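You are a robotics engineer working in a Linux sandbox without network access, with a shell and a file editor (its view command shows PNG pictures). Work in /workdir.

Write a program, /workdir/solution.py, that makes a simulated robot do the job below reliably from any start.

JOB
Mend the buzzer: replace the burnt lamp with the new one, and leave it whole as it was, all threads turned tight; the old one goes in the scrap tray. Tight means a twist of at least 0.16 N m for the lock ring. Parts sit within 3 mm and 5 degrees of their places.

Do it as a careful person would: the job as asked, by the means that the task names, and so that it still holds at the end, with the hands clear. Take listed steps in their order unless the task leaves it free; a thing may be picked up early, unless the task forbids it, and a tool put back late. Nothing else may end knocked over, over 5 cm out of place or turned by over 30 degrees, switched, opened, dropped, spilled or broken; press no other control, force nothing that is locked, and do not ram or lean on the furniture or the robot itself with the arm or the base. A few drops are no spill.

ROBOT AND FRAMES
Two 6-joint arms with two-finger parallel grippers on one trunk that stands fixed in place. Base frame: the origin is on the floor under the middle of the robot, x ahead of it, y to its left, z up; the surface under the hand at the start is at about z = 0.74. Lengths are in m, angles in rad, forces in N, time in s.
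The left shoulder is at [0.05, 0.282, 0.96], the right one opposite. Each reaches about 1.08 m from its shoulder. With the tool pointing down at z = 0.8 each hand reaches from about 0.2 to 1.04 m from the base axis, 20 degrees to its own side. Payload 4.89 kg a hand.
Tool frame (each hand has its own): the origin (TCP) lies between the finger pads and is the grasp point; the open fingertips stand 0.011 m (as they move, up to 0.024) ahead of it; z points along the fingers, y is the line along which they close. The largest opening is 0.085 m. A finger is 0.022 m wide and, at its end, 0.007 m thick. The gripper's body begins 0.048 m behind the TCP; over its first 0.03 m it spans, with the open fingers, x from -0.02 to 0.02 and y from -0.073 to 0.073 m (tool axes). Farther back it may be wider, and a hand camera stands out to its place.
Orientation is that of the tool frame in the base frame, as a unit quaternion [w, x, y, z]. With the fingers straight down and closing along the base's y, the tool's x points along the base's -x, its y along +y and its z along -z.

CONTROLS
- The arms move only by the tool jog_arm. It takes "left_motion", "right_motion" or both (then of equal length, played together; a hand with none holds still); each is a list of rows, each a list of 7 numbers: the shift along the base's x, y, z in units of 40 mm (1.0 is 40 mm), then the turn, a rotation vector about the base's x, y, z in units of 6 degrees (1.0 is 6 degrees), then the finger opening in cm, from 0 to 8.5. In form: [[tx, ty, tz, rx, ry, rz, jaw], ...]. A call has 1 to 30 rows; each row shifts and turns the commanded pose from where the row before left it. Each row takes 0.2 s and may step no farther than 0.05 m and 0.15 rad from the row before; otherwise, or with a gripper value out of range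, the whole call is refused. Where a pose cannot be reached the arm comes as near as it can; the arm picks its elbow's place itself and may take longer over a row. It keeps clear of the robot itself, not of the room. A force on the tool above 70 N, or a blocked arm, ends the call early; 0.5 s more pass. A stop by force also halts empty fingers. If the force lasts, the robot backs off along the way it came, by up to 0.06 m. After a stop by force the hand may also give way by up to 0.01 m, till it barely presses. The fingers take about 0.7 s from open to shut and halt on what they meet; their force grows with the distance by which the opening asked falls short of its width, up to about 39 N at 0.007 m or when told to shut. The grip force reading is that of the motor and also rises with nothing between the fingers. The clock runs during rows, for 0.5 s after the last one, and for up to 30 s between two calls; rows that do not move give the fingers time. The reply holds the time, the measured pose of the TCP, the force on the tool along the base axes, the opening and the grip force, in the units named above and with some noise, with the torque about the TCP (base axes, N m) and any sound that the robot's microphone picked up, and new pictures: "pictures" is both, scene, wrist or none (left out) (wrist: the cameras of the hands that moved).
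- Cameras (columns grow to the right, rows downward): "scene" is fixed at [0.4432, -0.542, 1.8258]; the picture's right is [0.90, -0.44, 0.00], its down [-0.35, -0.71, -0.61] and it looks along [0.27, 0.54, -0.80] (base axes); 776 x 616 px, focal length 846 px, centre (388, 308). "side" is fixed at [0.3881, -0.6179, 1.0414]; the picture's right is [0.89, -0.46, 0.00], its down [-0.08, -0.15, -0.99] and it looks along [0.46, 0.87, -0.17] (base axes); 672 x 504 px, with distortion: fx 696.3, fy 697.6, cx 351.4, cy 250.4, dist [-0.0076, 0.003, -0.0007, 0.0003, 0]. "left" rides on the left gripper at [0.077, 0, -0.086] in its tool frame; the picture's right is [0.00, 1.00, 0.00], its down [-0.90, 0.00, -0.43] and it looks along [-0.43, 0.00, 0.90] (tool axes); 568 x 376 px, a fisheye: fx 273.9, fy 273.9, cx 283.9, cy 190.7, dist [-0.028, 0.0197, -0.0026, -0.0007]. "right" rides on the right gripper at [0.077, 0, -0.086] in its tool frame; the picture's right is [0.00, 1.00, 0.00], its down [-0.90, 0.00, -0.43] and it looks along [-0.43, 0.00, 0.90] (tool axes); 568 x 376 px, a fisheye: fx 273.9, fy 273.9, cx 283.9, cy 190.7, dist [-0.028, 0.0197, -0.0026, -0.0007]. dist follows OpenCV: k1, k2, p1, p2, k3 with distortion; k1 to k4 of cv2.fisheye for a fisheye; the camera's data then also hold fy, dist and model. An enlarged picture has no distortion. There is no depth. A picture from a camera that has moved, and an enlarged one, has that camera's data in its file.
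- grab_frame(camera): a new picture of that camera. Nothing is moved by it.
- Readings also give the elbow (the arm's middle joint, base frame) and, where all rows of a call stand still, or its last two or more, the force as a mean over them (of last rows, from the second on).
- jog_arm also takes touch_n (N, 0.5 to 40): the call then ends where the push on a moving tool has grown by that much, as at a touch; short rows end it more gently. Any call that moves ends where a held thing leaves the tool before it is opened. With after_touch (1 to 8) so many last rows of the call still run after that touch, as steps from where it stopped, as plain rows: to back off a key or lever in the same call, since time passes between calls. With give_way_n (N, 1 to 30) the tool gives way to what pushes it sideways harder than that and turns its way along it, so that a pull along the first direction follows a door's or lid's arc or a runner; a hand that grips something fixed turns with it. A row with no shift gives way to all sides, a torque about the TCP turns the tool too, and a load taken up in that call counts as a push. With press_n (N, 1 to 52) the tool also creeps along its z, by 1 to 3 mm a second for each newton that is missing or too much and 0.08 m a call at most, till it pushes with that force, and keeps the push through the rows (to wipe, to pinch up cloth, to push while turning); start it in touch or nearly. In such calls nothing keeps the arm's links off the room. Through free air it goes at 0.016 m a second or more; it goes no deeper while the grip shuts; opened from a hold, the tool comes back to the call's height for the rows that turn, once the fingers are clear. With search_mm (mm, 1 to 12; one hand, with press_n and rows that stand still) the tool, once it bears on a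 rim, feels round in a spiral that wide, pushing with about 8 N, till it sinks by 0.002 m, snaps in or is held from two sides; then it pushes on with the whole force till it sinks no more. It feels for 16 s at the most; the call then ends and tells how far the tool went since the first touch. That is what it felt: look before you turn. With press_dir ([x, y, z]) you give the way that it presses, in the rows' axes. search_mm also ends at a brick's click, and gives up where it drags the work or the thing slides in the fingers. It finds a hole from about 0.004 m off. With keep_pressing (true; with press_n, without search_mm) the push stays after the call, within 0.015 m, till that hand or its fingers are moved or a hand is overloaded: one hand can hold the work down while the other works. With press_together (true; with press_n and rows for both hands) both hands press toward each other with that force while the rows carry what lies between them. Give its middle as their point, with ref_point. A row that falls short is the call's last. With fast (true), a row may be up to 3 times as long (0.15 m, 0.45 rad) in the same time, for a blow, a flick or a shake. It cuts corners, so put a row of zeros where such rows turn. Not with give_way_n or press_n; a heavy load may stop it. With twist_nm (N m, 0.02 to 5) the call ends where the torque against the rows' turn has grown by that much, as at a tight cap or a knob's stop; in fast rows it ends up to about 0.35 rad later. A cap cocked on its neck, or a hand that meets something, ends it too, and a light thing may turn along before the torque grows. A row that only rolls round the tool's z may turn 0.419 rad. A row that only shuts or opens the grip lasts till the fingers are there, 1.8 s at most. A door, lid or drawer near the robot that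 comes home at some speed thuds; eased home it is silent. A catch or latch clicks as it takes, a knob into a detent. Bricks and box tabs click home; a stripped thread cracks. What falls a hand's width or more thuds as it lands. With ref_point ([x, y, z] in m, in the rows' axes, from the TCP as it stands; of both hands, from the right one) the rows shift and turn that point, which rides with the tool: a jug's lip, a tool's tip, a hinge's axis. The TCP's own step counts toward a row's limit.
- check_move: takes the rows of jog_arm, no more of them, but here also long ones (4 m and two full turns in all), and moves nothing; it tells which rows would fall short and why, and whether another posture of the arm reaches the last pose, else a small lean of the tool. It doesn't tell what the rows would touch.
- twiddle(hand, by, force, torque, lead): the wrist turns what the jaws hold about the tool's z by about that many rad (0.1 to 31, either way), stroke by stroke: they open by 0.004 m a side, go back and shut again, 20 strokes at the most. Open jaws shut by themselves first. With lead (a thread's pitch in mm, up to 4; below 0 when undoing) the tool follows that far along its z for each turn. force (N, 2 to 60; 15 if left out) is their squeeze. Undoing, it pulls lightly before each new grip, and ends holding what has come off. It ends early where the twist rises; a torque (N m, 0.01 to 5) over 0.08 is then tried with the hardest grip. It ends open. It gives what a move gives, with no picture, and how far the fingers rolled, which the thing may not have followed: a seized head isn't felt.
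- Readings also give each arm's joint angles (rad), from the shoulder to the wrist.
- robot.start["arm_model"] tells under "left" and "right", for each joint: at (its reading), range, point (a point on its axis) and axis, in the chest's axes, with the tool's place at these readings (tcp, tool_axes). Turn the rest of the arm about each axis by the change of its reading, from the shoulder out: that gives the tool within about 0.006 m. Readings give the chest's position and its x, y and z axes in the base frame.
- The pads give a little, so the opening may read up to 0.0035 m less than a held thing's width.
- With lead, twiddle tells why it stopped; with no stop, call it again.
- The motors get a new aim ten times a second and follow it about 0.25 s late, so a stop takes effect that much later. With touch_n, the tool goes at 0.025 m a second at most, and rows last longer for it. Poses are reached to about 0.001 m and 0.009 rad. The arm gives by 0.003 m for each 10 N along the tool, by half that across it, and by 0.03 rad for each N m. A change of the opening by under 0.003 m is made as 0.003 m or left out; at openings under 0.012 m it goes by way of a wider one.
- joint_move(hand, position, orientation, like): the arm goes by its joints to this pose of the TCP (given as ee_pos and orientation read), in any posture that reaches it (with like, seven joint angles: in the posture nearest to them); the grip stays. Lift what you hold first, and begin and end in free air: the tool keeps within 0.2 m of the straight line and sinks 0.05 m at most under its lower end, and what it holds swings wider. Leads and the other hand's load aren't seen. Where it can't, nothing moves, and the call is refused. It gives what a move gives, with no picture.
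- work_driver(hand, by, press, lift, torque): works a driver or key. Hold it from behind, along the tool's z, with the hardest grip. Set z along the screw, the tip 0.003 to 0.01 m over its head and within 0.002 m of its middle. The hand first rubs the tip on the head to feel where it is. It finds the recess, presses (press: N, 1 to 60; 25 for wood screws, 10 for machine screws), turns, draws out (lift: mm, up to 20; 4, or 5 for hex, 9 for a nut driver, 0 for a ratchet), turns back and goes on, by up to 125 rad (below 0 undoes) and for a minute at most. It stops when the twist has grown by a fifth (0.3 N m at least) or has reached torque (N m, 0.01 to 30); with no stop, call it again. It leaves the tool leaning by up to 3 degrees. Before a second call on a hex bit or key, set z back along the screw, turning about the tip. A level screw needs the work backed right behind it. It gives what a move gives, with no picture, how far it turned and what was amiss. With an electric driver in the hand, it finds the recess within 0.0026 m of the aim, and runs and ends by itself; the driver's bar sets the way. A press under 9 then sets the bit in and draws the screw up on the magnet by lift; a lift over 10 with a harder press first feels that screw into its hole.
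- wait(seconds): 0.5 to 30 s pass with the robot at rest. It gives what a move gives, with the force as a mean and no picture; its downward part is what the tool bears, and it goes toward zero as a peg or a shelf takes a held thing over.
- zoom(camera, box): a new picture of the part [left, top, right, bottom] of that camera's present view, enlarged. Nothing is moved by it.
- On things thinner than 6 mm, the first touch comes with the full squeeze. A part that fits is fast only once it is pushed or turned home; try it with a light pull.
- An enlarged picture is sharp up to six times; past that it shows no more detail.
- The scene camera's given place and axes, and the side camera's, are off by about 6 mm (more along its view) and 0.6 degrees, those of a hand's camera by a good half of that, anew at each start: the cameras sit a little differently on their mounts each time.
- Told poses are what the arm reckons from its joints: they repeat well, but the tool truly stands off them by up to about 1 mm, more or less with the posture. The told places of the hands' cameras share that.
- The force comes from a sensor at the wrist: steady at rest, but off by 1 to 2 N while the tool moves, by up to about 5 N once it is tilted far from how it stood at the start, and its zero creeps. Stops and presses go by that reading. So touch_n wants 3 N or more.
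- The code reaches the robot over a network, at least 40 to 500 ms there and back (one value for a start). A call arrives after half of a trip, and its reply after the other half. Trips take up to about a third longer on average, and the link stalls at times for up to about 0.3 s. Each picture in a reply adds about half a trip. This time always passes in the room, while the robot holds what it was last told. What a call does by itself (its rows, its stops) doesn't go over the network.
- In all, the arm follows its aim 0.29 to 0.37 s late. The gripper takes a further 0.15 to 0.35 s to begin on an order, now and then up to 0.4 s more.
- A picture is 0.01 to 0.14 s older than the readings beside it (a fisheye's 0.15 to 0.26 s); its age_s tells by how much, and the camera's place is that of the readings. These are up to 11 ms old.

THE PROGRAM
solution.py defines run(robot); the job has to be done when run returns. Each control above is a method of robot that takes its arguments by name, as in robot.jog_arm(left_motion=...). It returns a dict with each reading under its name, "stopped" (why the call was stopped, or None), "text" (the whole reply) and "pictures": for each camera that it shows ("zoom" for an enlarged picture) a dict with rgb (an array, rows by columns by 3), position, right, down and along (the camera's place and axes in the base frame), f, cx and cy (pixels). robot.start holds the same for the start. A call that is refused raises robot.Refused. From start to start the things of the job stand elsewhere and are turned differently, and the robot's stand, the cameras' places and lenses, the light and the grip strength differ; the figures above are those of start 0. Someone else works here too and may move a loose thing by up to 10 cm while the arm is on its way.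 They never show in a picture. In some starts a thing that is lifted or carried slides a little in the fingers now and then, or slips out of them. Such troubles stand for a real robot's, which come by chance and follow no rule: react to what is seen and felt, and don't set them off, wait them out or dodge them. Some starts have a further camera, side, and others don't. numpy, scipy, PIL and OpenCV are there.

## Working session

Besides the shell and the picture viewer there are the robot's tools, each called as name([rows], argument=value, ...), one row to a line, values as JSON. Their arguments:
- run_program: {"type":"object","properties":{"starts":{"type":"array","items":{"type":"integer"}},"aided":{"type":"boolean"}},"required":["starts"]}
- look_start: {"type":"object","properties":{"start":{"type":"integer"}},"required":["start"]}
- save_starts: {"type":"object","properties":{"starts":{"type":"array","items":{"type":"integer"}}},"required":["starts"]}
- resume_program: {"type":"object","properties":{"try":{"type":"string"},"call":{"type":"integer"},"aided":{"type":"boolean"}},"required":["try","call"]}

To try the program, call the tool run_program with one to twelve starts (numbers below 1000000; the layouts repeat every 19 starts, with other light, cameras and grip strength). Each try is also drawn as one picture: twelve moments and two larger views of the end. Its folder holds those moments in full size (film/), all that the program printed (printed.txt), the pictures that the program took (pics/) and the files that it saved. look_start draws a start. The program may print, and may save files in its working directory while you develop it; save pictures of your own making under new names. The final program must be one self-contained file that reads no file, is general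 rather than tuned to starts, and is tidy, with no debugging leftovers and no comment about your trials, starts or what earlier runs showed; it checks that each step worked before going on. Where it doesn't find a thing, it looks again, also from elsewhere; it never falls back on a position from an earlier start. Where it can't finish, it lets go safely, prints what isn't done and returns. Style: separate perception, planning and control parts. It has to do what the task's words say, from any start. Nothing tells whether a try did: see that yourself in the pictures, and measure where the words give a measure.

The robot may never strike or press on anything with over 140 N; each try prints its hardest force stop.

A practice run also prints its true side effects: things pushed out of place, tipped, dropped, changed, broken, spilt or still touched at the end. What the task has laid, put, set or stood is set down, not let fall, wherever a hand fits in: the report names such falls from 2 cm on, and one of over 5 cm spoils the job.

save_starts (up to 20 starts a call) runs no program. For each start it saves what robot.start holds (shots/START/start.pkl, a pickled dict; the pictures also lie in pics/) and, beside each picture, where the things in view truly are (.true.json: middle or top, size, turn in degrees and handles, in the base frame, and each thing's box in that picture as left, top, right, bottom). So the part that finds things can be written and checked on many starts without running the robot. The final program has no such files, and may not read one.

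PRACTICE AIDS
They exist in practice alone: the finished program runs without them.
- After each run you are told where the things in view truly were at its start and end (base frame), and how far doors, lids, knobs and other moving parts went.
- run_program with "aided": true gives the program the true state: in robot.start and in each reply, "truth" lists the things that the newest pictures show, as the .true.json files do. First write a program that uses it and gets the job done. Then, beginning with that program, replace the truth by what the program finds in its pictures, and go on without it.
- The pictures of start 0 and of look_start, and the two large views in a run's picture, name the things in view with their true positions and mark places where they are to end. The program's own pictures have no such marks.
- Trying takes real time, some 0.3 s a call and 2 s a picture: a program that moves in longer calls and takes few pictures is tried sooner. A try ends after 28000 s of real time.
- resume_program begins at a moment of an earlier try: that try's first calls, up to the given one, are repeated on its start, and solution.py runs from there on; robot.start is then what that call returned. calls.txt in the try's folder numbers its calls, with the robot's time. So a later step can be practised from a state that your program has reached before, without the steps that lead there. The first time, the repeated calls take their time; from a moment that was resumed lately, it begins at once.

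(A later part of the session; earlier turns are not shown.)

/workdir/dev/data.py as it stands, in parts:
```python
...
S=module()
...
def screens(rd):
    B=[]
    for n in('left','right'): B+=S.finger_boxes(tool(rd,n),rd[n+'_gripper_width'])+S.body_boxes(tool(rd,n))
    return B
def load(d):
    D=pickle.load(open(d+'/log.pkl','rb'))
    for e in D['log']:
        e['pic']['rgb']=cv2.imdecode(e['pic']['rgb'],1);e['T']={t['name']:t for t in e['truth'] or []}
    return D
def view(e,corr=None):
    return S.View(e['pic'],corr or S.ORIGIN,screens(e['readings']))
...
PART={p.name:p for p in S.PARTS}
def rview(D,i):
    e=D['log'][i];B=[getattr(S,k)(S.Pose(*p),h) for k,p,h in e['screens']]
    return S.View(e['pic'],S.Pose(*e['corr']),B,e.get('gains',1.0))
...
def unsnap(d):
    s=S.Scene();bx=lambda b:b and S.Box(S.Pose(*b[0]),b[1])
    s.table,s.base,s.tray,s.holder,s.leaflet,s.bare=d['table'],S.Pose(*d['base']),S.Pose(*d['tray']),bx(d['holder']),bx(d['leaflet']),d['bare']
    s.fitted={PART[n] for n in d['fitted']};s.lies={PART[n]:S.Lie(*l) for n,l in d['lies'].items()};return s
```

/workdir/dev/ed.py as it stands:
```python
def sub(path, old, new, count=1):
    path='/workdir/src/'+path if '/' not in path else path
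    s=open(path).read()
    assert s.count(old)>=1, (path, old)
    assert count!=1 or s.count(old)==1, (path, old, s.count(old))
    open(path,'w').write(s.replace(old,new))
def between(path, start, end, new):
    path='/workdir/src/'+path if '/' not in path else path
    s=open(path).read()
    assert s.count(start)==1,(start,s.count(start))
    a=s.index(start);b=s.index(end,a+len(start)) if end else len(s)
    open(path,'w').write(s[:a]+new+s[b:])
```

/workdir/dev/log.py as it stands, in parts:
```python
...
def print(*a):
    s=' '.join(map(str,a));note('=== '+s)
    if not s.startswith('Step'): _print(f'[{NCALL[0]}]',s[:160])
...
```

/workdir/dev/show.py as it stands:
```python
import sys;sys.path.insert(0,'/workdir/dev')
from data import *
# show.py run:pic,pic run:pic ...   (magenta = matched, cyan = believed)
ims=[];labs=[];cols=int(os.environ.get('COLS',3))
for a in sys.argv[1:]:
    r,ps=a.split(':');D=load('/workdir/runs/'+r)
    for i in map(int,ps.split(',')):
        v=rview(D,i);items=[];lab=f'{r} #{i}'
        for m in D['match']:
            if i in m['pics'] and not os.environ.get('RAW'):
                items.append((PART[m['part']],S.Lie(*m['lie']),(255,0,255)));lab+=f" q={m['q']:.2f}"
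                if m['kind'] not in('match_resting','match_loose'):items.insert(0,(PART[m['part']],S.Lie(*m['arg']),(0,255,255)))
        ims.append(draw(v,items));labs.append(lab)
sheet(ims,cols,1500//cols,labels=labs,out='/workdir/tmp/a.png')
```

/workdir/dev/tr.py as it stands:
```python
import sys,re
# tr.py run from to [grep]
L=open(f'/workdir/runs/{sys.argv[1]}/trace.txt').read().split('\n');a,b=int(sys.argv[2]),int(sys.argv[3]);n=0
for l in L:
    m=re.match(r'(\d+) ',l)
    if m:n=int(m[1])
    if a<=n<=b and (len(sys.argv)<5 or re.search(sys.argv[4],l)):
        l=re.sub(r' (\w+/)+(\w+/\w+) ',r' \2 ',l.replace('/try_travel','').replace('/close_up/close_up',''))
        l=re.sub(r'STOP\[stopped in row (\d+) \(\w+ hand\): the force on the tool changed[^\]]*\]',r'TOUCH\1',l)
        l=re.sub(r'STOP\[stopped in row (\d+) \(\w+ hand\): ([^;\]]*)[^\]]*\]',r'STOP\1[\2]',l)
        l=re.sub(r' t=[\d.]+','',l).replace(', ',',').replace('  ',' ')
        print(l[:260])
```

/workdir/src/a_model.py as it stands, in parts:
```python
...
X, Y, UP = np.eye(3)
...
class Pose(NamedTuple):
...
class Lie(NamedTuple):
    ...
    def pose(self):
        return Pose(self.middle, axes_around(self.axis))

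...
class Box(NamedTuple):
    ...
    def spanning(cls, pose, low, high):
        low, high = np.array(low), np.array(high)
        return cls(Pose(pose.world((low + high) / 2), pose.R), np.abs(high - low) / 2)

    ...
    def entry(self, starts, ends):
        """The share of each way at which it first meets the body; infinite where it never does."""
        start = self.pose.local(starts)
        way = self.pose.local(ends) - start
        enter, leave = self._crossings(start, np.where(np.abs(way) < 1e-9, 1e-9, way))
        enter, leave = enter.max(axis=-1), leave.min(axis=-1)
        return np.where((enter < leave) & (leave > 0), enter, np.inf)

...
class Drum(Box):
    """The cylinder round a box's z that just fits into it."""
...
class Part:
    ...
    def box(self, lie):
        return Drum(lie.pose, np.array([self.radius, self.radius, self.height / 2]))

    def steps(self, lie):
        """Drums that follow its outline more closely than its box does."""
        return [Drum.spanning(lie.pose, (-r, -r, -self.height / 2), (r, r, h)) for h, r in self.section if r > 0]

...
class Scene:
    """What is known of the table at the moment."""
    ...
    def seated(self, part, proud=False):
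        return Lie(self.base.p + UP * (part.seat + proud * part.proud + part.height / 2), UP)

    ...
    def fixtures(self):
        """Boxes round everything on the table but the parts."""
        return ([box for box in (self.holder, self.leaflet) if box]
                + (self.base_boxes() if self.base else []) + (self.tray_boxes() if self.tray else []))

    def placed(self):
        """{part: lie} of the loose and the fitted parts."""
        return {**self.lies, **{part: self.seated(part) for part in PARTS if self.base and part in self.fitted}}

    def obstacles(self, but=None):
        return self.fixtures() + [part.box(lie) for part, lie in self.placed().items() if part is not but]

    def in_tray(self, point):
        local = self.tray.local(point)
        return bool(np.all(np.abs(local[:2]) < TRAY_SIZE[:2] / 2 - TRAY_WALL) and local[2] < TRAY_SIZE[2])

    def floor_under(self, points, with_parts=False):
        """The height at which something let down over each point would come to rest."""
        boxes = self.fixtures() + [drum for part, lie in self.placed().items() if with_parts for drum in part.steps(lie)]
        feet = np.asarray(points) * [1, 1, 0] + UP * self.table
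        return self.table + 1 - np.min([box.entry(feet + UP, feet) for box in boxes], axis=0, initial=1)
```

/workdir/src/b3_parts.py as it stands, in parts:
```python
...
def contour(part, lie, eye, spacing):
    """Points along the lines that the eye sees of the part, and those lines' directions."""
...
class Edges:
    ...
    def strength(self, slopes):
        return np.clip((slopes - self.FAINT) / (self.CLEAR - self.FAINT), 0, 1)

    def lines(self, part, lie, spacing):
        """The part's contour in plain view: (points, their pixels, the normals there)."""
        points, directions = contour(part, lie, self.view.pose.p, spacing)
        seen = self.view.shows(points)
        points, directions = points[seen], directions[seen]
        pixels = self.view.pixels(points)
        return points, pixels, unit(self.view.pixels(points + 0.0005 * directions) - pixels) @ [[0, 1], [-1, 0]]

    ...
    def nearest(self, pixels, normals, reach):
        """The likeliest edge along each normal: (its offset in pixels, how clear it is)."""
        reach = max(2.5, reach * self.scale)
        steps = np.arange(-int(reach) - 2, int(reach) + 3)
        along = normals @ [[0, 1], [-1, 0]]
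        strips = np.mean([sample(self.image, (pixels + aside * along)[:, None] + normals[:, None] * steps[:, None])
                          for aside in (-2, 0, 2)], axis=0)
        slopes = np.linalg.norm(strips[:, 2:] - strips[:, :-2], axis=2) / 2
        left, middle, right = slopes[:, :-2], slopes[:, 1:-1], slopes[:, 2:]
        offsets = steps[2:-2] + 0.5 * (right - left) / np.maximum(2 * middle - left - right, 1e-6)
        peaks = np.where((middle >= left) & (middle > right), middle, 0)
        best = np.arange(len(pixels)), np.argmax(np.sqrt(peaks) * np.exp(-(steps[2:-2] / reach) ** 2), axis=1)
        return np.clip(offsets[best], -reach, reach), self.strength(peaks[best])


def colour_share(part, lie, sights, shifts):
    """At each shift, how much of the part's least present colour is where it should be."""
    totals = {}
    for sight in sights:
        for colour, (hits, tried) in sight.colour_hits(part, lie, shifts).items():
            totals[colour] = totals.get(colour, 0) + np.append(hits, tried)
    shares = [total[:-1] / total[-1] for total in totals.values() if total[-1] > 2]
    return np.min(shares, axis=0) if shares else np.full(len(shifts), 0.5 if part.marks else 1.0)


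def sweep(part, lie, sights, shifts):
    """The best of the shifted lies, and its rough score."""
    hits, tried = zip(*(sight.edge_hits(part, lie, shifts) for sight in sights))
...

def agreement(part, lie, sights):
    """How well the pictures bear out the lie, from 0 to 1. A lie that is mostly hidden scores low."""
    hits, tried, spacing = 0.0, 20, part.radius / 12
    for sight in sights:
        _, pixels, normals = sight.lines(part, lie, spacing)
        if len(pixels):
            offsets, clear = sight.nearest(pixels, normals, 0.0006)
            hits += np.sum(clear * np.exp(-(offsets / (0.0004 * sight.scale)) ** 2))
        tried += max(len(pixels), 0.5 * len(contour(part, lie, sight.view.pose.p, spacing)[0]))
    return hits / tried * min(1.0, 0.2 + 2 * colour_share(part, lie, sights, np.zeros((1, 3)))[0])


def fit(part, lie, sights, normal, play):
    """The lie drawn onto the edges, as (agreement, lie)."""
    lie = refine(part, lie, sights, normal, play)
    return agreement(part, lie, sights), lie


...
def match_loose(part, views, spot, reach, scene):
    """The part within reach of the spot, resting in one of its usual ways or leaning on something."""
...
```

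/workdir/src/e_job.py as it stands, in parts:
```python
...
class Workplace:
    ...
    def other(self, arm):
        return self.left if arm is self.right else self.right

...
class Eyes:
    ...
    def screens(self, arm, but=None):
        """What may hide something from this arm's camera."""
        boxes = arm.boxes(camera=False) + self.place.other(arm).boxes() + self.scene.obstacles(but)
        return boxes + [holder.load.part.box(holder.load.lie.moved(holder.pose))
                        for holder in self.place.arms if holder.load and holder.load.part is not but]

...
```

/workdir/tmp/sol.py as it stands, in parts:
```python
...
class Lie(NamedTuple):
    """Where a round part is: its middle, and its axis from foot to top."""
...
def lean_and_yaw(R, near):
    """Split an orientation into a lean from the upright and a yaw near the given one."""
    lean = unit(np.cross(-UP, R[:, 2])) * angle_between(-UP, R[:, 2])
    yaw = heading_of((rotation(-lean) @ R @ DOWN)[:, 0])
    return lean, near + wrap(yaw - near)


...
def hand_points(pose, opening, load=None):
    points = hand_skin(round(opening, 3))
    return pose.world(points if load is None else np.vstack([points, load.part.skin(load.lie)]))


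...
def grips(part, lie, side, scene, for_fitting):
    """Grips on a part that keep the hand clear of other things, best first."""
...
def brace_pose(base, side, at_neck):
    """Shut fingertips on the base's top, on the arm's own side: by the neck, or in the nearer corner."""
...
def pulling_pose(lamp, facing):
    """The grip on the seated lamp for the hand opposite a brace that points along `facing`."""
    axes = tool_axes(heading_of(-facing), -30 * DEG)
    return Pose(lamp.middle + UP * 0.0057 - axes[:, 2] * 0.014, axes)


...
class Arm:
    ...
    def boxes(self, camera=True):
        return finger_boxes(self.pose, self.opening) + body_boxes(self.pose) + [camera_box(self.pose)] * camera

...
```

View /workdir/tmp/a.png

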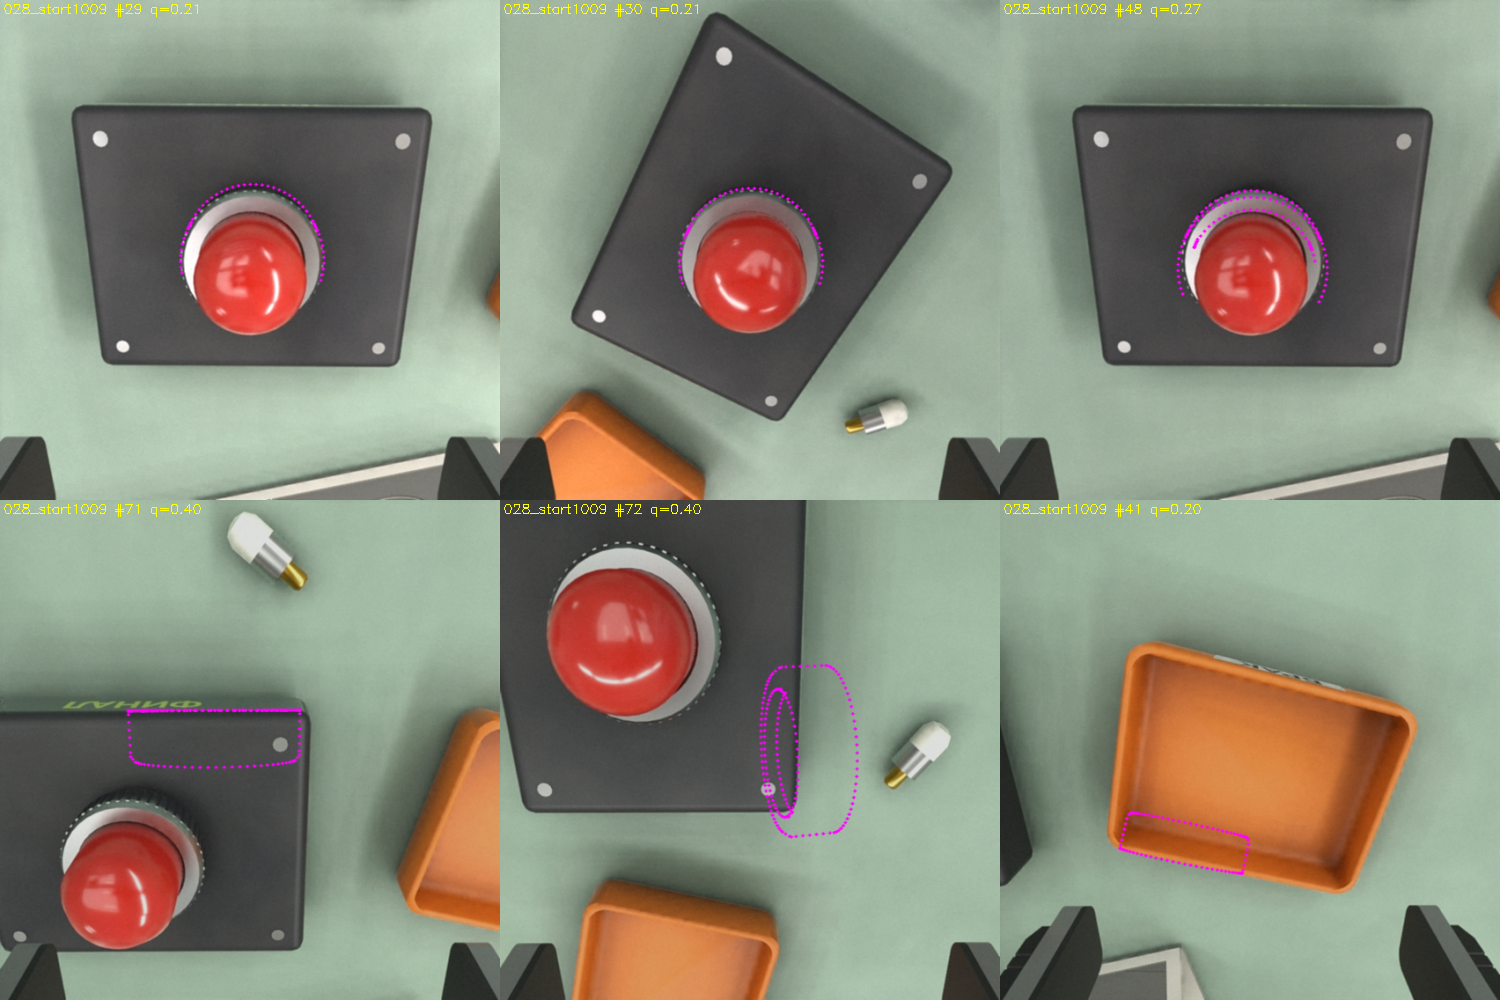

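```bash
cd /workdir && cat > tmp/t.py <<'E'
import sys;sys.path.insert(0,'/workdir/dev')
from data import *
b=S.Pose(np.array([0.75,0,0.778]),np.eye(3));sc=S.Scene();sc.base=b
lamp=sc.seated(S.OLD_LAMP)
for n,p,o in [('L corner',S.brace_pose(b,1,False),0),('R neck',S.brace_pose(b,-1,True),0),('pull',S.pulling_pose(lamp,S.brace_pose(b,-1,True).R[:,2]),0.03)]:
    P=S.hand_points(p,o);P=P[np.abs(P[:,1])>0.075];low=P[P[:,2]<0.74+0.062]
    print(n,P[P[:,2].argmin()]-[0.75,0,0.74],len(low) and (low.min(0)-[.75,0,.74],low.max(0)-[.75,0,.74]))
E
python3 tmp/t.py
cat > dev/reloose.py <<'E'
import sys,time;sys.path.insert(0,'/workdir/dev')
from data import *
np.set_printoptions(precision=1)
# reloose.py glob [part] : redo match_loose with the present code (screens rebuilt from the scene)
for d in sorted(glob.glob('/workdir/runs/'+sys.argv[1])):
    if not os.path.exists(d+'/log.pkl'):continue
    D=load(d)
    for m in D['match']:
        if m['kind']!='match_loose' or (len(sys.argv)>2 and sys.argv[2] not in m['part']):continue
        vs=[rview(D,i) for i in m['pics']];p=PART[m['part']];sc=unsnap(m['more'][1]);T=m['truth']
        for v,i in zip(vs,m['pics']): v.screens=screens(D['log'][i]['readings'])+sc.shapes()
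        t0=time.time();q,lie=S.match_loose(p,vs,np.array(m['arg']),m['more'][0],sc)
        e=(lie.middle-T['centre'])*1000 if T else np.zeros(3)
        print(d[-9:],m['pics'],m['part'],f"old {m['q']:.2f} new {q:.2f}",'FAR' if np.linalg.norm(e)>25 else e,f"tilt {np.degrees(lie.tilt):.0f}/{T and T['tilt']} {time.time()-t0:.0f}s",flush=True)
E
cat > tmp/e.py <<'E'
import sys;sys.path.insert(0,'/workdir/dev')
from ed import *
sub('a_model.py','''    def in_tray(self, point):''','''    def shapes(self, but=None):
        """Like the obstacles, but with the parts drawn tightly."""
        return self.fixtures() + [drum for part, lie in self.placed().items() if part is not but
                                  for drum in part.steps(lie)]

    def in_tray(self, point):''')
between('a_model.py','    def floor_under(',None,'''    def floor_under(self, points, with_parts=False):
        """The height at which something let down over each point would come to rest."""
        feet = np.asarray(points) * [1, 1, 0] + UP * self.table
        drops = [box.entry(feet + UP, feet) for box in (self.shapes() if with_parts else self.fixtures())]
        return self.table + 1 - np.min(drops, axis=0, initial=1)
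''')
sub('a_model.py','''        return [Drum.spanning(lie.pose, (-r, -r, -self.height / 2), (r, r, h)) for h, r in self.section if r > 0]''',
'''        rims = [rim for rim in self.section if np.all(self.section >= rim, axis=1).sum() == 1]
        return [Drum.spanning(lie.pose, (-r, -r, -self.height / 2), (r, r, h)) for h, r in rims]''')
sub('e_job.py','self.place.other(arm).boxes() + self.scene.obstacles(but)','self.place.other(arm).boxes() + self.scene.shapes(but)')
between('b3_parts.py','def agreement(part, lie, sights):','def fit(','''def agreement(part, lie, sights):
    """How well all the pictures bear out the lie, from 0 to 1."""
    edges = np.prod([sight.edge_share(part, lie) for sight in sights]) ** (1 / len(sights))
    return edges * min(1.0, 0.2 + 2 * colour_share(part, lie, sights, np.zeros((1, 3)))[0])


''')
sub('b3_parts.py','''        return np.clip(offsets[best], -reach, reach), self.strength(peaks[best])
''','''        return np.clip(offsets[best], -reach, reach), self.strength(peaks[best])

    def edge_share(self, part, lie):
        """How much of the contour lies on edges. Lines that coincide count once; a mostly hidden part scores low."""
        spacing = part.radius / 12
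        _, pixels, normals = self.lines(part, lie, spacing)
        if not len(pixels):
            return 0.0
        offsets, clear = self.nearest(pixels, normals, 0.0006)
        gaps = np.linalg.norm(pixels[:, None] - pixels, axis=2) / (0.6 * spacing * self.scale)
        weights = 1 / np.exp(-gaps ** 2).sum(axis=1)
        shown = len(pixels) / len(contour(part, lie, self.view.pose.p, spacing)[0])
        hits = weights @ (clear * np.exp(-(offsets / (0.0004 * self.scale)) ** 2))
        return hits / (weights.sum() + 10) * min(1.0, 2 * shown)
''')
E
python3 tmp/e.py; (python3 dev/reloose.py '028_start100[0-5]' > tmp/r1.txt &  python3 dev/reloose.py '028_start10[01][16-9]' > tmp/r2.txt; wait); cat tmp/r1.txt tmp/r2.txt | sort -u
```

```text
L corner [-0.066   0.1933  0.0464] (array([-0.07  ,  0.075 ,  0.0464]), array([-0.016 ,  0.2291,  0.0615]))
R neck [ 0.023  -0.1703  0.0464] (array([-0.027 , -0.2061,  0.0464]), array([ 0.027 , -0.0756,  0.0609]))
pull [-0.023   0.1272  0.0973] 0
start1000 [21, 22] new lamp old 0.74 new 0.74 [-0.5 -0.6 -0.1] tilt 90/90 1s
start1000 [37, 38] new lamp old 0.16 new 0.15 FAR tilt 90/90 7s
start1000 [39, 40] new lamp old 0.65 new 0.65 [ 0.2 -0.3 -0.5] tilt 90/90 2s
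start1000 [53, 54] red dome old 0.71 new 0.64 [-0.7 -0.8 -0.8] tilt 96/96 1s
start1000 [61, 62] red dome old 0.68 new 0.66 [ 0.2  0.1 -1.2] tilt 118/118 6s
start1000 [77, 78] lock ring old 0.34 new 0.17 FAR tilt 90/90 9s
start1000 [79, 80] lock ring old 0.15 new 0.17 FAR tilt 90/90 9s
start1000 [81, 82] lock ring old 0.15 new 0.17 FAR tilt 180/90 7s
start1000 [83, 84] lock ring old 0.57 new 0.59 [-0.1 -0.3 -0.8] tilt 90/90 1s
start1001 [21, 22] new lamp old 0.34 new 0.31 FAR tilt 158/90 6s
start1001 [21, 22] new lamp old 0.34 new 0.31 FAR tilt 158/90 7s
start1001 [23, 24] new lamp old 0.80 new 0.79 [-0.4  0.   0.6] tilt 90/90 1s
start1001 [39, 40] new lamp old 0.17 new 0.17 FAR tilt 90/90 7s
start1001 [41, 42] new lamp old 0.60 new 0.61 [-0.6  0.9  0.7] tilt 90/90 3s
start1001 [59, 60] lock ring old 0.60 new 0.60 [ 0.5  0.9 -1.2] tilt 90/90 1s
start1001 [67, 68] lock ring old 0.67 new 0.68 [0.1 0.1 0.7] tilt 180/180 1s
start1002 [21, 22] new lamp old 0.66 new 0.69 [ 0.3  0.3 -1.2] tilt 90/90 1s
start1002 [62, 63] red dome old 0.75 new 0.69 [-0.4  0.  -1.2] tilt 96/96 1s
start1002 [70, 71] red dome old 0.77 new 0.80 [ 0.1 -0.4 -0.2] tilt 180/180 1s
start1002 [86, 87] lock ring old 0.48 new 0.45 [ 0.4 -0.7 -0.3] tilt 0/0 5s
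start1003 [21, 22] new lamp old 0.69 new 0.68 [ 0.5 -0.5  0.4] tilt 90/90 1s
start1003 [39, 40] burnt lamp old 0.58 new 0.55 [ 0.3 -0.6 -0.3] tilt 90/90 13s
start1003 [52, 53] red dome old 0.67 new 0.65 [ 1.2 -0.2  0.2] tilt 0/0 2s
start1003 [64, 65] lock ring old 0.48 new 0.65 [ 0.8 -0.3  0.2] tilt 30/29 9s
start1004 [21, 22] new lamp old 0.74 new 0.74 [-0.7 -0.1  0.3] tilt 90/90 1s
start1004 [50, 51] red dome old 0.67 new 0.64 [-0.5  0.   0.5] tilt 11/12 11s
start1004 [62, 63] lock ring old 0.56 new 0.56 [-0.6  0.4 -0.7] tilt 26/25 5s
start1005 [21, 22] new lamp old 0.68 new 0.68 [-0.1 -0.9  0.2] tilt 90/90 1s
start1005 [41, 42] burnt lamp old 0.58 new 0.60 [-0.2  0.2 -1.4] tilt 90/90 3s
start1005 [55, 56] lock ring old 0.49 new 0.49 [ 0.  -0.6 -0.9] tilt 0/0 9s
start1006 [21, 22] new lamp old 0.75 new 0.74 [0.1 0.5 1.2] tilt 90/90 1s
start1006 [43, 44] red dome old 0.44 new 0.43 [0.5 1.5 3.6] tilt 7/0 18s
start1006 [55, 56] lock ring old 0.60 new 0.61 [-0.3 -0.3 -0.6] tilt 48/47 4s
start1007 [21, 22] new lamp old 0.61 new 0.60 [0.4 0.  0.4] tilt 90/90 1s
start1007 [47, 48] lock ring old 0.17 new 0.14 FAR tilt 90/90 8s
start1007 [49, 50] lock ring old 0.36 new 0.13 FAR tilt 90/90 9s
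start1007 [51, 52] lock ring old 0.17 new 0.13 FAR tilt 180/90 9s
start1007 [53, 54] lock ring old 0.13 new 0.13 FAR tilt 90/90 9s
start1007 [55, 56] lock ring old 0.15 new 0.14 FAR tilt 90/90 9s
start1007 [57, 58] lock ring old 0.26 new 0.11 FAR tilt 90/90 15s
start1007 [59, 60] lock ring old 0.50 new 0.52 [-0.7  0.  -0.9] tilt 90/90 5s
start1007 [67, 68] lock ring old 0.70 new 0.71 [ 0.2 -0.1 -0.6] tilt 180/180 1s
start1007 [75, 76] lock ring old 0.52 new 0.66 [-0.2  0.1  0.4] tilt 180/180 1s
start1008 [21, 22] new lamp old 0.74 new 0.75 [-0.1  0.1  1.1] tilt 90/90 1s
start1008 [43, 44] red dome old 0.73 new 0.68 [-0.  -0.5 -0.8] tilt 96/96 1s
start1008 [51, 52] red dome old 0.74 new 0.69 [ 0.5 -0.4 -0.3] tilt 96/96 2s
start1008 [65, 66] lock ring old 0.53 new 0.51 [0.4 0.4 0.3] tilt 0/0 5s
start1009 [21, 22] new lamp old 0.68 new 0.67 [ 0.7 -0.2  0.8] tilt 90/90 1s
start1009 [29, 30] lock ring old 0.21 new 0.44 [ 0.9 -0.1 -1.2] tilt 0/0 9s
start1009 [31, 32] lock ring old 0.15 new 0.14 FAR tilt 90/0 9s
start1009 [33, 34] lock ring old 0.19 new 0.15 FAR tilt 90/0 9s
start1009 [35, 36] lock ring old 0.21 new 0.15 FAR tilt 180/0 9s
start1009 [37, 38] lock ring old 0.17 new 0.16 FAR tilt 90/0 9s
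start1009 [39, 40] lock ring old 0.15 new 0.11 FAR tilt 90/0 15s
start1009 [41, 42] lock ring old 0.20 new 0.13 FAR tilt 90/0 15s
start1009 [48, 49] lock ring old 0.27 new 0.46 [ 0.9 -0.1 -1.5] tilt 0/0 8s
start1009 [50, 51] lock ring old 0.16 new 0.16 FAR tilt 90/0 8s
start1009 [52, 53] lock ring old 0.18 new 0.15 FAR tilt 90/0 9s
start1009 [54, 55] lock ring old 0.22 new 0.13 FAR tilt 180/0 9s
start1009 [56, 57] lock ring old 0.18 new 0.16 FAR tilt 90/0 9s
start1009 [58, 59] lock ring old 0.23 new 0.08 FAR tilt 90/0 14s
start1009 [60, 61] lock ring old 0.15 new 0.12 FAR tilt 90/0 14s
start1009 [67, 68] lock ring old 0.28 new 0.46 [0.7 0.5 0.4] tilt 0/0 9s
start1009 [69, 70] lock ring old 0.15 new 0.14 FAR tilt 90/0 9s
start1009 [71, 72] lock ring old 0.40 new 0.15 FAR tilt 90/0 10s
start1009 [73, 74] lock ring old 0.21 new 0.16 FAR tilt 90/0 9s
start1009 [75, 76] lock ring old 0.18 new 0.17 FAR tilt 90/0 9s
start1009 [77, 78] lock ring old 0.23 new 0.11 FAR tilt 90/0 15s
start1009 [79, 80] lock ring old 0.15 new 0.15 FAR tilt 90/0 15s
start1011 [21, 22] new lamp old 0.76 new 0.75 [0.1 0.5 0.7] tilt 90/90 1s
start1011 [37, 38] new lamp old 0.66 new 0.66 [-0.3 -0.  -0.5] tilt 90/90 2s
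start1011 [49, 50] red dome old 0.51 new 0.47 [ 0.2  0.4 -1.6] tilt 0/0 6s
start1011 [61, 62] lock ring old 0.52 new 0.52 [ 0.1 -0.4  0.7] tilt 0/0 5s
```

```bash
cd /workdir && python3 dev/show.py 028_start1001:21,22 028_start1006:43,44 028_start1007:59,60; for s in 1001 1007 1000; do python3 dev/tr.py 028_start$s 0 999 'strays|AWK ->'; done; ls -la runs/028_start1010/log.pkl; python3 dev/tr.py 028_start1000 326 339 | cut -c1-200
```

```text
  strays [(0.764,0.088,325),(0.864,-0.057,437)]
=== AWK -> [0.714,-0.2,0.763] 90
  strays [(0.751,0.086,225)]
=== AWK -> [0.48,0.046,0.77] 90
  strays [(0.475,0.05,393),(0.763,0.09,512)]
=== AWK -> [0.52,-0.04,0.748] 180
  strays [(0.521,-0.038,606),(0.757,0.09,450)]
  strays [(0.848,-0.122,393)]
=== AWK -> [0.62,0.013,0.77] 90
  strays [(0.619,0.007,62)]
=== AWK -> [0.611,0.009,0.748] 180
  strays [(0.619,0.011,775)]
=== AWK -> [0.785,-0.001,0.801] 180
  strays []
  strays [(0.648,-0.18,381),(0.842,0.557,4312),(0.787,-0.014,112),(1.037,0.557,806)]
=== AWK -> [0.748,-0.153,0.785] 90
  strays [(0.78,-0.013,150)]
=== AWK -> [0.591,0.121,0.763] 96
  strays [(0.589,0.121,2137),(0.799,-0.015,50),(1.005,0.093,1831),(1.089,0.542,50)]
  strays [(0.838,0.566,13418),(0.649,0.058,1812),(0.785,-0.015,31)]
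=== AWK -> [0.521,-0.069,0.77] 90
  strays [(0.518,-0.073,62),(0.851,0.555,3475),(0.787,-0.015,100),(1.031,0.556,656)]
-rw-r--r-- 1 agent agent 35138315 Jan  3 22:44 runs/028_start1010/log.pkl
327 travel/move L p=[0.5501,0.3606,1.0198] yaw=0 lean=0 F=[1.3,0.4,-0.9] Tz=0.01 w=0.0849 g=0.1
328 take/set_jaw R p=[0.5494,-0.3594,1.0193] yaw=-0 lean=0 F=[0.3,-0.2,0.5] Tz=-0.01 w=0.0713 g=0.1
330 take/move R p=[0.5765,0.1198,0.8189] yaw=0 lean=45 F=[1.1,-0.9,2.5] Tz=-0.13 w=0.0713 g=0.1
331 take/check_loose pic#55
  match_near red dome pics[55] q=0.68 at [0.5905 0.1202 0.7617] tilt=96 head=0 vs believed [ 0.3 -0. -0.5] 0.2deg err=[-0.5 -0.8 -1.3] truetilt=96 (0.4s)
332 take/move R p=[0.5775,0.1196,0.8212] yaw=0 lean=45 F=[1.1,-0.9,1.6] Tz=-0.13 w=0.0713 g=0.1
333 take/feel R p=[0.5774,0.1203,0.7695] yaw=1 lean=45 F=[0.8,-1.0,2.0] Tz=-0.14 w=0.0713 g=0.0
334 grip/set_jaw R p=[0.5775,0.1203,0.7695] yaw=1 lean=45 F=[0.9,-1.3,2.0] Tz=-0.17 w=0.0471 g=41.4 >> red dome[0.591,0.12,0.762]y-95.0t95
335 pick_up/withdraw R p=[0.5776,0.1203,0.7846] yaw=1 lean=45 F=[1.1,-1.1,0.9] Tz=-0.17 w=0.0471 g=41.7 >> red dome[0.591,0.12,0.777]y-95.0t95
337 lay_down/move R p=[0.5457,0.0731,0.8047] yaw=15 lean=13 F=[-0.6,-0.2,-0.7] Tz=-0.04 w=0.0207 g=2.2 STOP10[the held thing left the tool] >> red dome[0.607,0.065,0.764]y167.0t120
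338 lay_down/move R p=[0.5459,0.0732,0.8046] yaw=15 lean=13 F=[-0.8,0.2,-0.4] Tz=-0.05 w=0.0 g=30.5 >> red dome[0.646,0.063,0.763]y133.0t119
=== Setback: the red dome slipped out of the fingers
339 back_out/withdraw R p=[0.5451,0.0603,0.878] yaw=15 lean=13 F=[-0.3,-0.2,-1.0] Tz=-0.05 w=0.0 g=30.9
```

View /workdir/tmp/a.png

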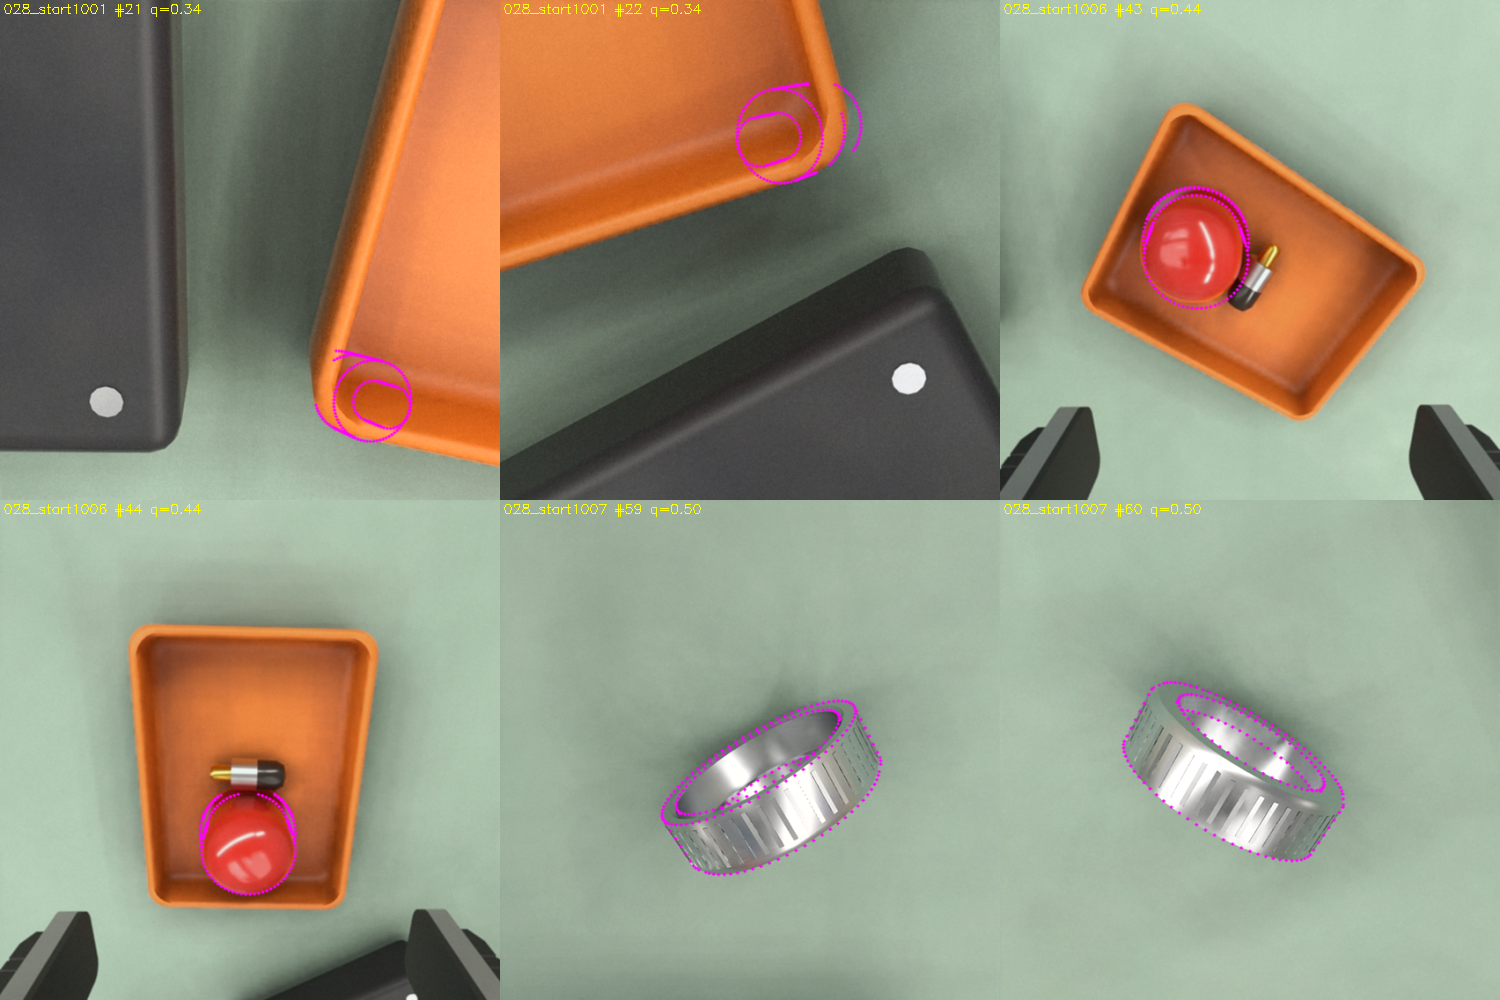

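```bash
cd /workdir && cat > tmp/t.py <<'E'
import sys;sys.path.insert(0,'/workdir/dev')
from data import *
D=load('runs/028_start1000')
m=[m for m in D['match'] if m['pics']==[53,54]][0];sc=unsnap(m['more'][1]);lie=S.Lie(*m['lie'])
for side in(1,-1):
  for g in S.grips(S.DOME,lie,side,sc,True)[:5]:
    l,y=S.lean_and_yaw(g.pose.R,0);print(side,g.pose.p,np.degrees(l).round(),round(np.degrees(y)),g[1:])
E
python3 tmp/t.py; python3 dev/tr.py 028_start1000 318 330 | cut -c1-250; cat dev/t_survey2.py;  python3 dev/tr.py 028_start1002 384 445 'grip/|match|release' | cut -c1-220
```

```text
1 [0.6001 0.1203 0.7687] [-0. 45.  0.] 1 (np.float64(0.065), 0.043, np.False_, 1, np.float64(4.177828099981589))
1 [0.577  0.1201 0.7704] [-0. 45.  0.] 1 (np.float64(0.07100000000000001), 0.049, np.False_, 1, np.float64(4.467233968529652))
1 [0.6001 0.1203 0.7687] [-0. 45.  0.] 1 (0.048999999999999995, 0.043, np.False_, 1, np.float64(4.6578280999815895))
1 [0.577  0.1201 0.7704] [-0. 45.  0.] 1 (0.055, 0.049, np.False_, 1, np.float64(4.947233968529652))
1 [0.5933 0.1203 0.7716] [ 0. -0.  0.] 1 (np.float64(0.065), 0.043, np.False_, 2, np.float64(6.313743272463602))
-1 [0.577  0.1201 0.7704] [-0. 45.  0.] 1 (np.float64(0.07100000000000001), 0.049, np.False_, 1, np.float64(4.6477629813542185))
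-1 [0.6001 0.1203 0.7687] [-0. 45.  0.] 1 (np.float64(0.065), 0.043, np.False_, 1, np.float64(4.725193276860935))
-1 [0.577  0.1201 0.7704] [-0. 45.  0.] 1 (0.055, 0.049, np.False_, 1, np.float64(5.127762981354218))
-1 [0.6001 0.1203 0.7687] [-0. 45.  0.] 1 (0.048999999999999995, 0.043, np.False_, 1, np.float64(5.2051932768609355))
-1 [0.5933 0.1203 0.7716] [ 0. -0.  0.] 1 (np.float64(0.065), 0.043, np.False_, 2, np.float64(6.386298561890709))
319 travel/move R p=[0.5493,-0.3595,1.0193] yaw=-0 lean=0 F=[-0.3,-0.1,0.5] Tz=-0.03 w=0.0851 g=0.1
321 look_round/move L p=[0.5985,0.122,0.8725] yaw=0 lean=0 F=[0.1,1.1,0.0] Tz=0.0 w=0.0849 g=0.1
322 search/look_round pic#53
324 look_round/move L p=[0.5892,0.1119,0.8729] yaw=-90 lean=0 F=[0.7,1.5,-0.5] Tz=0.0 w=0.0849 g=0.1
325 search/look_round pic#54
  match_loose red dome pics[53,54] q=0.71 at [0.5903 0.1202 0.7622] tilt=96 head=1 err=[-0.7 -0.8 -0.8] truetilt=96 (1.7s)
=== Step: put the dome on
327 travel/move L p=[0.5501,0.3606,1.0198] yaw=0 lean=0 F=[1.3,0.4,-0.9] Tz=0.01 w=0.0849 g=0.1
328 take/set_jaw R p=[0.5494,-0.3594,1.0193] yaw=-0 lean=0 F=[0.3,-0.2,0.5] Tz=-0.01 w=0.0713 g=0.1
330 take/move R p=[0.5765,0.1198,0.8189] yaw=0 lean=45 F=[1.1,-0.9,2.5] Tz=-0.13 w=0.0713 g=0.1
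import sys;sys.path.insert(0,'/workdir/dev')
from data import *
# surveys of the runs matching the glob: t_survey2.py GLOB [pad]
for d in sorted(glob.glob('/workdir/runs/'+sys.argv[1])):
    if not os.path.exists(d+'/log.pkl'):continue
    D=load(d);idx=[i for i,e in enumerate(D['log']) if 'survey' in e['tag']];T={}
    for e in D['log'][:20]:T={**e['T'],**T}
    G={}
    for cam in('left','right'):
        vs=[rview(D,i) for i,e in enumerate(D['log']) if 'calibrate' in e['tag'] and e['cam']==cam]
        G[cam]=S.colour_gains(vs,S.Pose(np.array([*T['red dome']['centre'][:2],0.778]),np.eye(3)))
    for j in range(4,min(len(idx),int(os.environ.get('N',8))),4):
        for k in idx[j:j+4]:D['log'][k].setdefault('gains',G[D['log'][k]['cam']])
        vs=[rview(D,k) for k in idx[j:j+4]]
        if len(sys.argv)>2:
            for v in vs:v.screens=[b.padded(0.004) for b in v.screens]
        c=S.Chart(vs,0.74);sc=S.Scene();b=sc.base=S.lay_out(c,sc);st=c.find_strays(sc.obstacles())
        er=lambda p,n:None if p is None else ((p.p-T[n]['centre'])[:2]*1000).round().astype(int).tolist()
        print(d[-11:],j//4,'base',er(b,'red dome'),'tray',er(sc.tray,'scrap tray'),'others',len(sc.others),er(sc.others[-1].pose,'lamp holder'),[(*p[:2].round(2).tolist(),int(a*1e6)) for p,a in st],T['new lamp']['centre'][:2])
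  match_loose red dome pics[70,71] q=0.77 at [0.5101 0.1106 0.7608] tilt=180 head=-176 err=[ 0.1 -0.4 -0.2] truetilt=180 (1.6s)
  match_near red dome pics[72] q=0.79 at [0.511 0.1112 0.7609] tilt=180 head=-157 vs believed [0.8 0.6 0.1] 0.0deg err=[ 1.  0.2 -0.1] truetilt=180 (0.3s)
417 grip/set_jaw R p=[0.5049,0.1079,0.7637] yaw=30 lean=45 F=[-0.9,-4.3,4.0] Tz=0.35 w=0.0432 g=33.8 >> red dome[0.511,0.111,0.762]y-119.0t175
423 release/set_jaw R p=[0.4518,0.0212,0.7713] yaw=30 lean=39 F=[-0.2,1.8,0.8] Tz=0.14 w=0.0648 g=0.2 >> red dome[0.452,0.019,0.763]y-69.0t96
  match_near red dome pics[73] q=0.74 at [0.4523 0.0185 0.7623] tilt=96 head=-151 vs believed [ 2.3 -1.6 -0.2] 0.8deg err=[ 0.3 -0.5 -0.7] truetilt=96 (0.4s)
  match_near red dome pics[74] q=0.71 at [0.4523 0.0187 0.7622] tilt=96 head=-150 vs believed [-0.  0.2 -0.1] 0.2deg err=[ 0.3 -0.3 -0.8] truetilt=96 (0.4s)
431 grip/set_jaw R p=[0.4439,0.014,0.7688] yaw=30 lean=45 F=[-0.4,-3.2,-2.3] Tz=0.32 w=0.0432 g=34.5 >> red dome[0.452,0.019,0.762]y-69.0t96
437 release/set_jaw R p=[0.4575,0.01,0.7698] yaw=-0 lean=51 F=[-0.3,2.7,0.8] Tz=0.32 w=0.0648 g=0.1
  match_near red dome pics[75] q=0.61 at [0.4504 0.0096 0.7611] tilt=0 head=0 vs believed [ 0.5 -0.4 0. ] 0.0deg err=[ 0.4 -0.4 0.1] truetilt=0 (0.2s)
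  match_near red dome pics[76] q=0.61 at [0.4505 0.01  0.7608] tilt=0 head=0 vs believed [ 0.  0.4 -0.3] 0.0deg err=[ 0.5 -0. -0.2] truetilt=0 (0.2s)
445 grip/set_jaw R p=[0.4511,0.0103,0.775] yaw=0 lean=0 F=[-0.4,-0.5,-0.3] Tz=0.01 w=0.0432 g=34.4 >> red dome[0.451,0.01,0.761]y-36.0t0
```

```bash
cd /workdir && for d in runs/027_start{2,6,16,20,26,29} runs/028_start{1000,1003,1004,1007}; do python3 dev/tr.py $(basename $d) 0 999 'press_lamp_home/(feel|press_down)' | sed -E 's/yaw=-?0 lean=. //; s/Tz.*g=[0-9.]*//' | cut -c1-170; done
```

```text
218 press_lamp_home/feel R p=[0.7361,-0.0,0.8475] F=[0.2,0.1,0.6]  TOUCH12
219 press_lamp_home/press_down R p=[0.7358,0.0002,0.846] F=[-6.8,-3.3,28.4]  ['heard: snap'] >> new lamp[0.735,0.0,0.804]y91.0t1
227 press_lamp_home/feel R p=[0.7845,-0.0504,0.8465] F=[-0.5,-0.3,0.8]  TOUCH12
228 press_lamp_home/press_down R p=[0.7846,-0.0502,0.8447] F=[-7.7,-3.2,28.1]  ['heard: snap'] >> new lamp[0.785,-0.05,0.804]y-101.0t2
214 press_lamp_home/feel R p=[0.7849,0.0498,0.8479] F=[-0.1,0.3,1.0]  TOUCH13
215 press_lamp_home/press_down R p=[0.7851,0.0503,0.8463] F=[-6.6,-3.5,28.5]  ['heard: snap'] >> new lamp[0.785,0.05,0.804]y-90.0t2
225 press_lamp_home/feel R p=[0.7353,-0.0492,0.8479] F=[-0.1,-0.2,0.4]  TOUCH12 >> new lamp[0.735,-0.049,0.806]y-93.0t0
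226 press_lamp_home/press_down R p=[0.7356,-0.0495,0.8462] F=[-6.8,-4.1,28.6]  ['heard: snap'] >> new lamp[0.735,-0.05,0.804]y-93.0t1
217 press_lamp_home/feel R p=[0.7844,0.0505,0.8468] F=[-0.9,0.1,1.3]  TOUCH13
218 press_lamp_home/press_down R p=[0.7843,0.0508,0.8453] F=[-6.5,-2.9,27.2]  ['heard: snap'] >> new lamp[0.785,0.05,0.804]y-91.0t1
229 press_lamp_home/feel R p=[0.736,0.0493,0.8476] F=[1.4,-0.1,0.7]  TOUCH11
230 press_lamp_home/press_down R p=[0.7362,0.0496,0.8457] F=[-5.9,-3.7,27.7]  ['heard: snap'] >> new lamp[0.735,0.05,0.804]y-102.0t1
280 press_lamp_home/feel R p=[0.7846,-0.1002,0.8465] F=[-0.5,-0.4,1.1]  TOUCH12
281 press_lamp_home/press_down R p=[0.7853,-0.0997,0.8451] F=[-4.6,-3.3,26.8]  ['heard: snap'] >> new lamp[0.785,-0.1,0.804]y-82.0t2
276 press_lamp_home/feel R p=[0.7365,-0.0006,0.8485] F=[0.0,-1.4,0.7]  TOUCH11
277 press_lamp_home/press_down R p=[0.7368,0.0002,0.8471] F=[-4.4,-3.3,27.6]  ['heard: snap'] >> new lamp[0.735,0.0,0.804]y-90.0t1
279 press_lamp_home/feel R p=[0.7848,0.0494,0.8475] F=[0.2,0.0,0.6]  TOUCH11
280 press_lamp_home/press_down R p=[0.7854,0.0498,0.8458] F=[-3.0,-1.8,28.7]  ['heard: snap'] >> new lamp[0.785,0.05,0.804]y-99.0t1
228 press_lamp_home/feel R p=[0.7854,0.0004,0.848] F=[-1.0,0.3,1.5]  TOUCH11
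229 press_lamp_home/press_down R p=[0.7862,0.0004,0.8464] F=[-5.4,-3.0,29.0]  ['heard: snap'] >> new lamp[0.785,0.0,0.804]y-80.0t2
```

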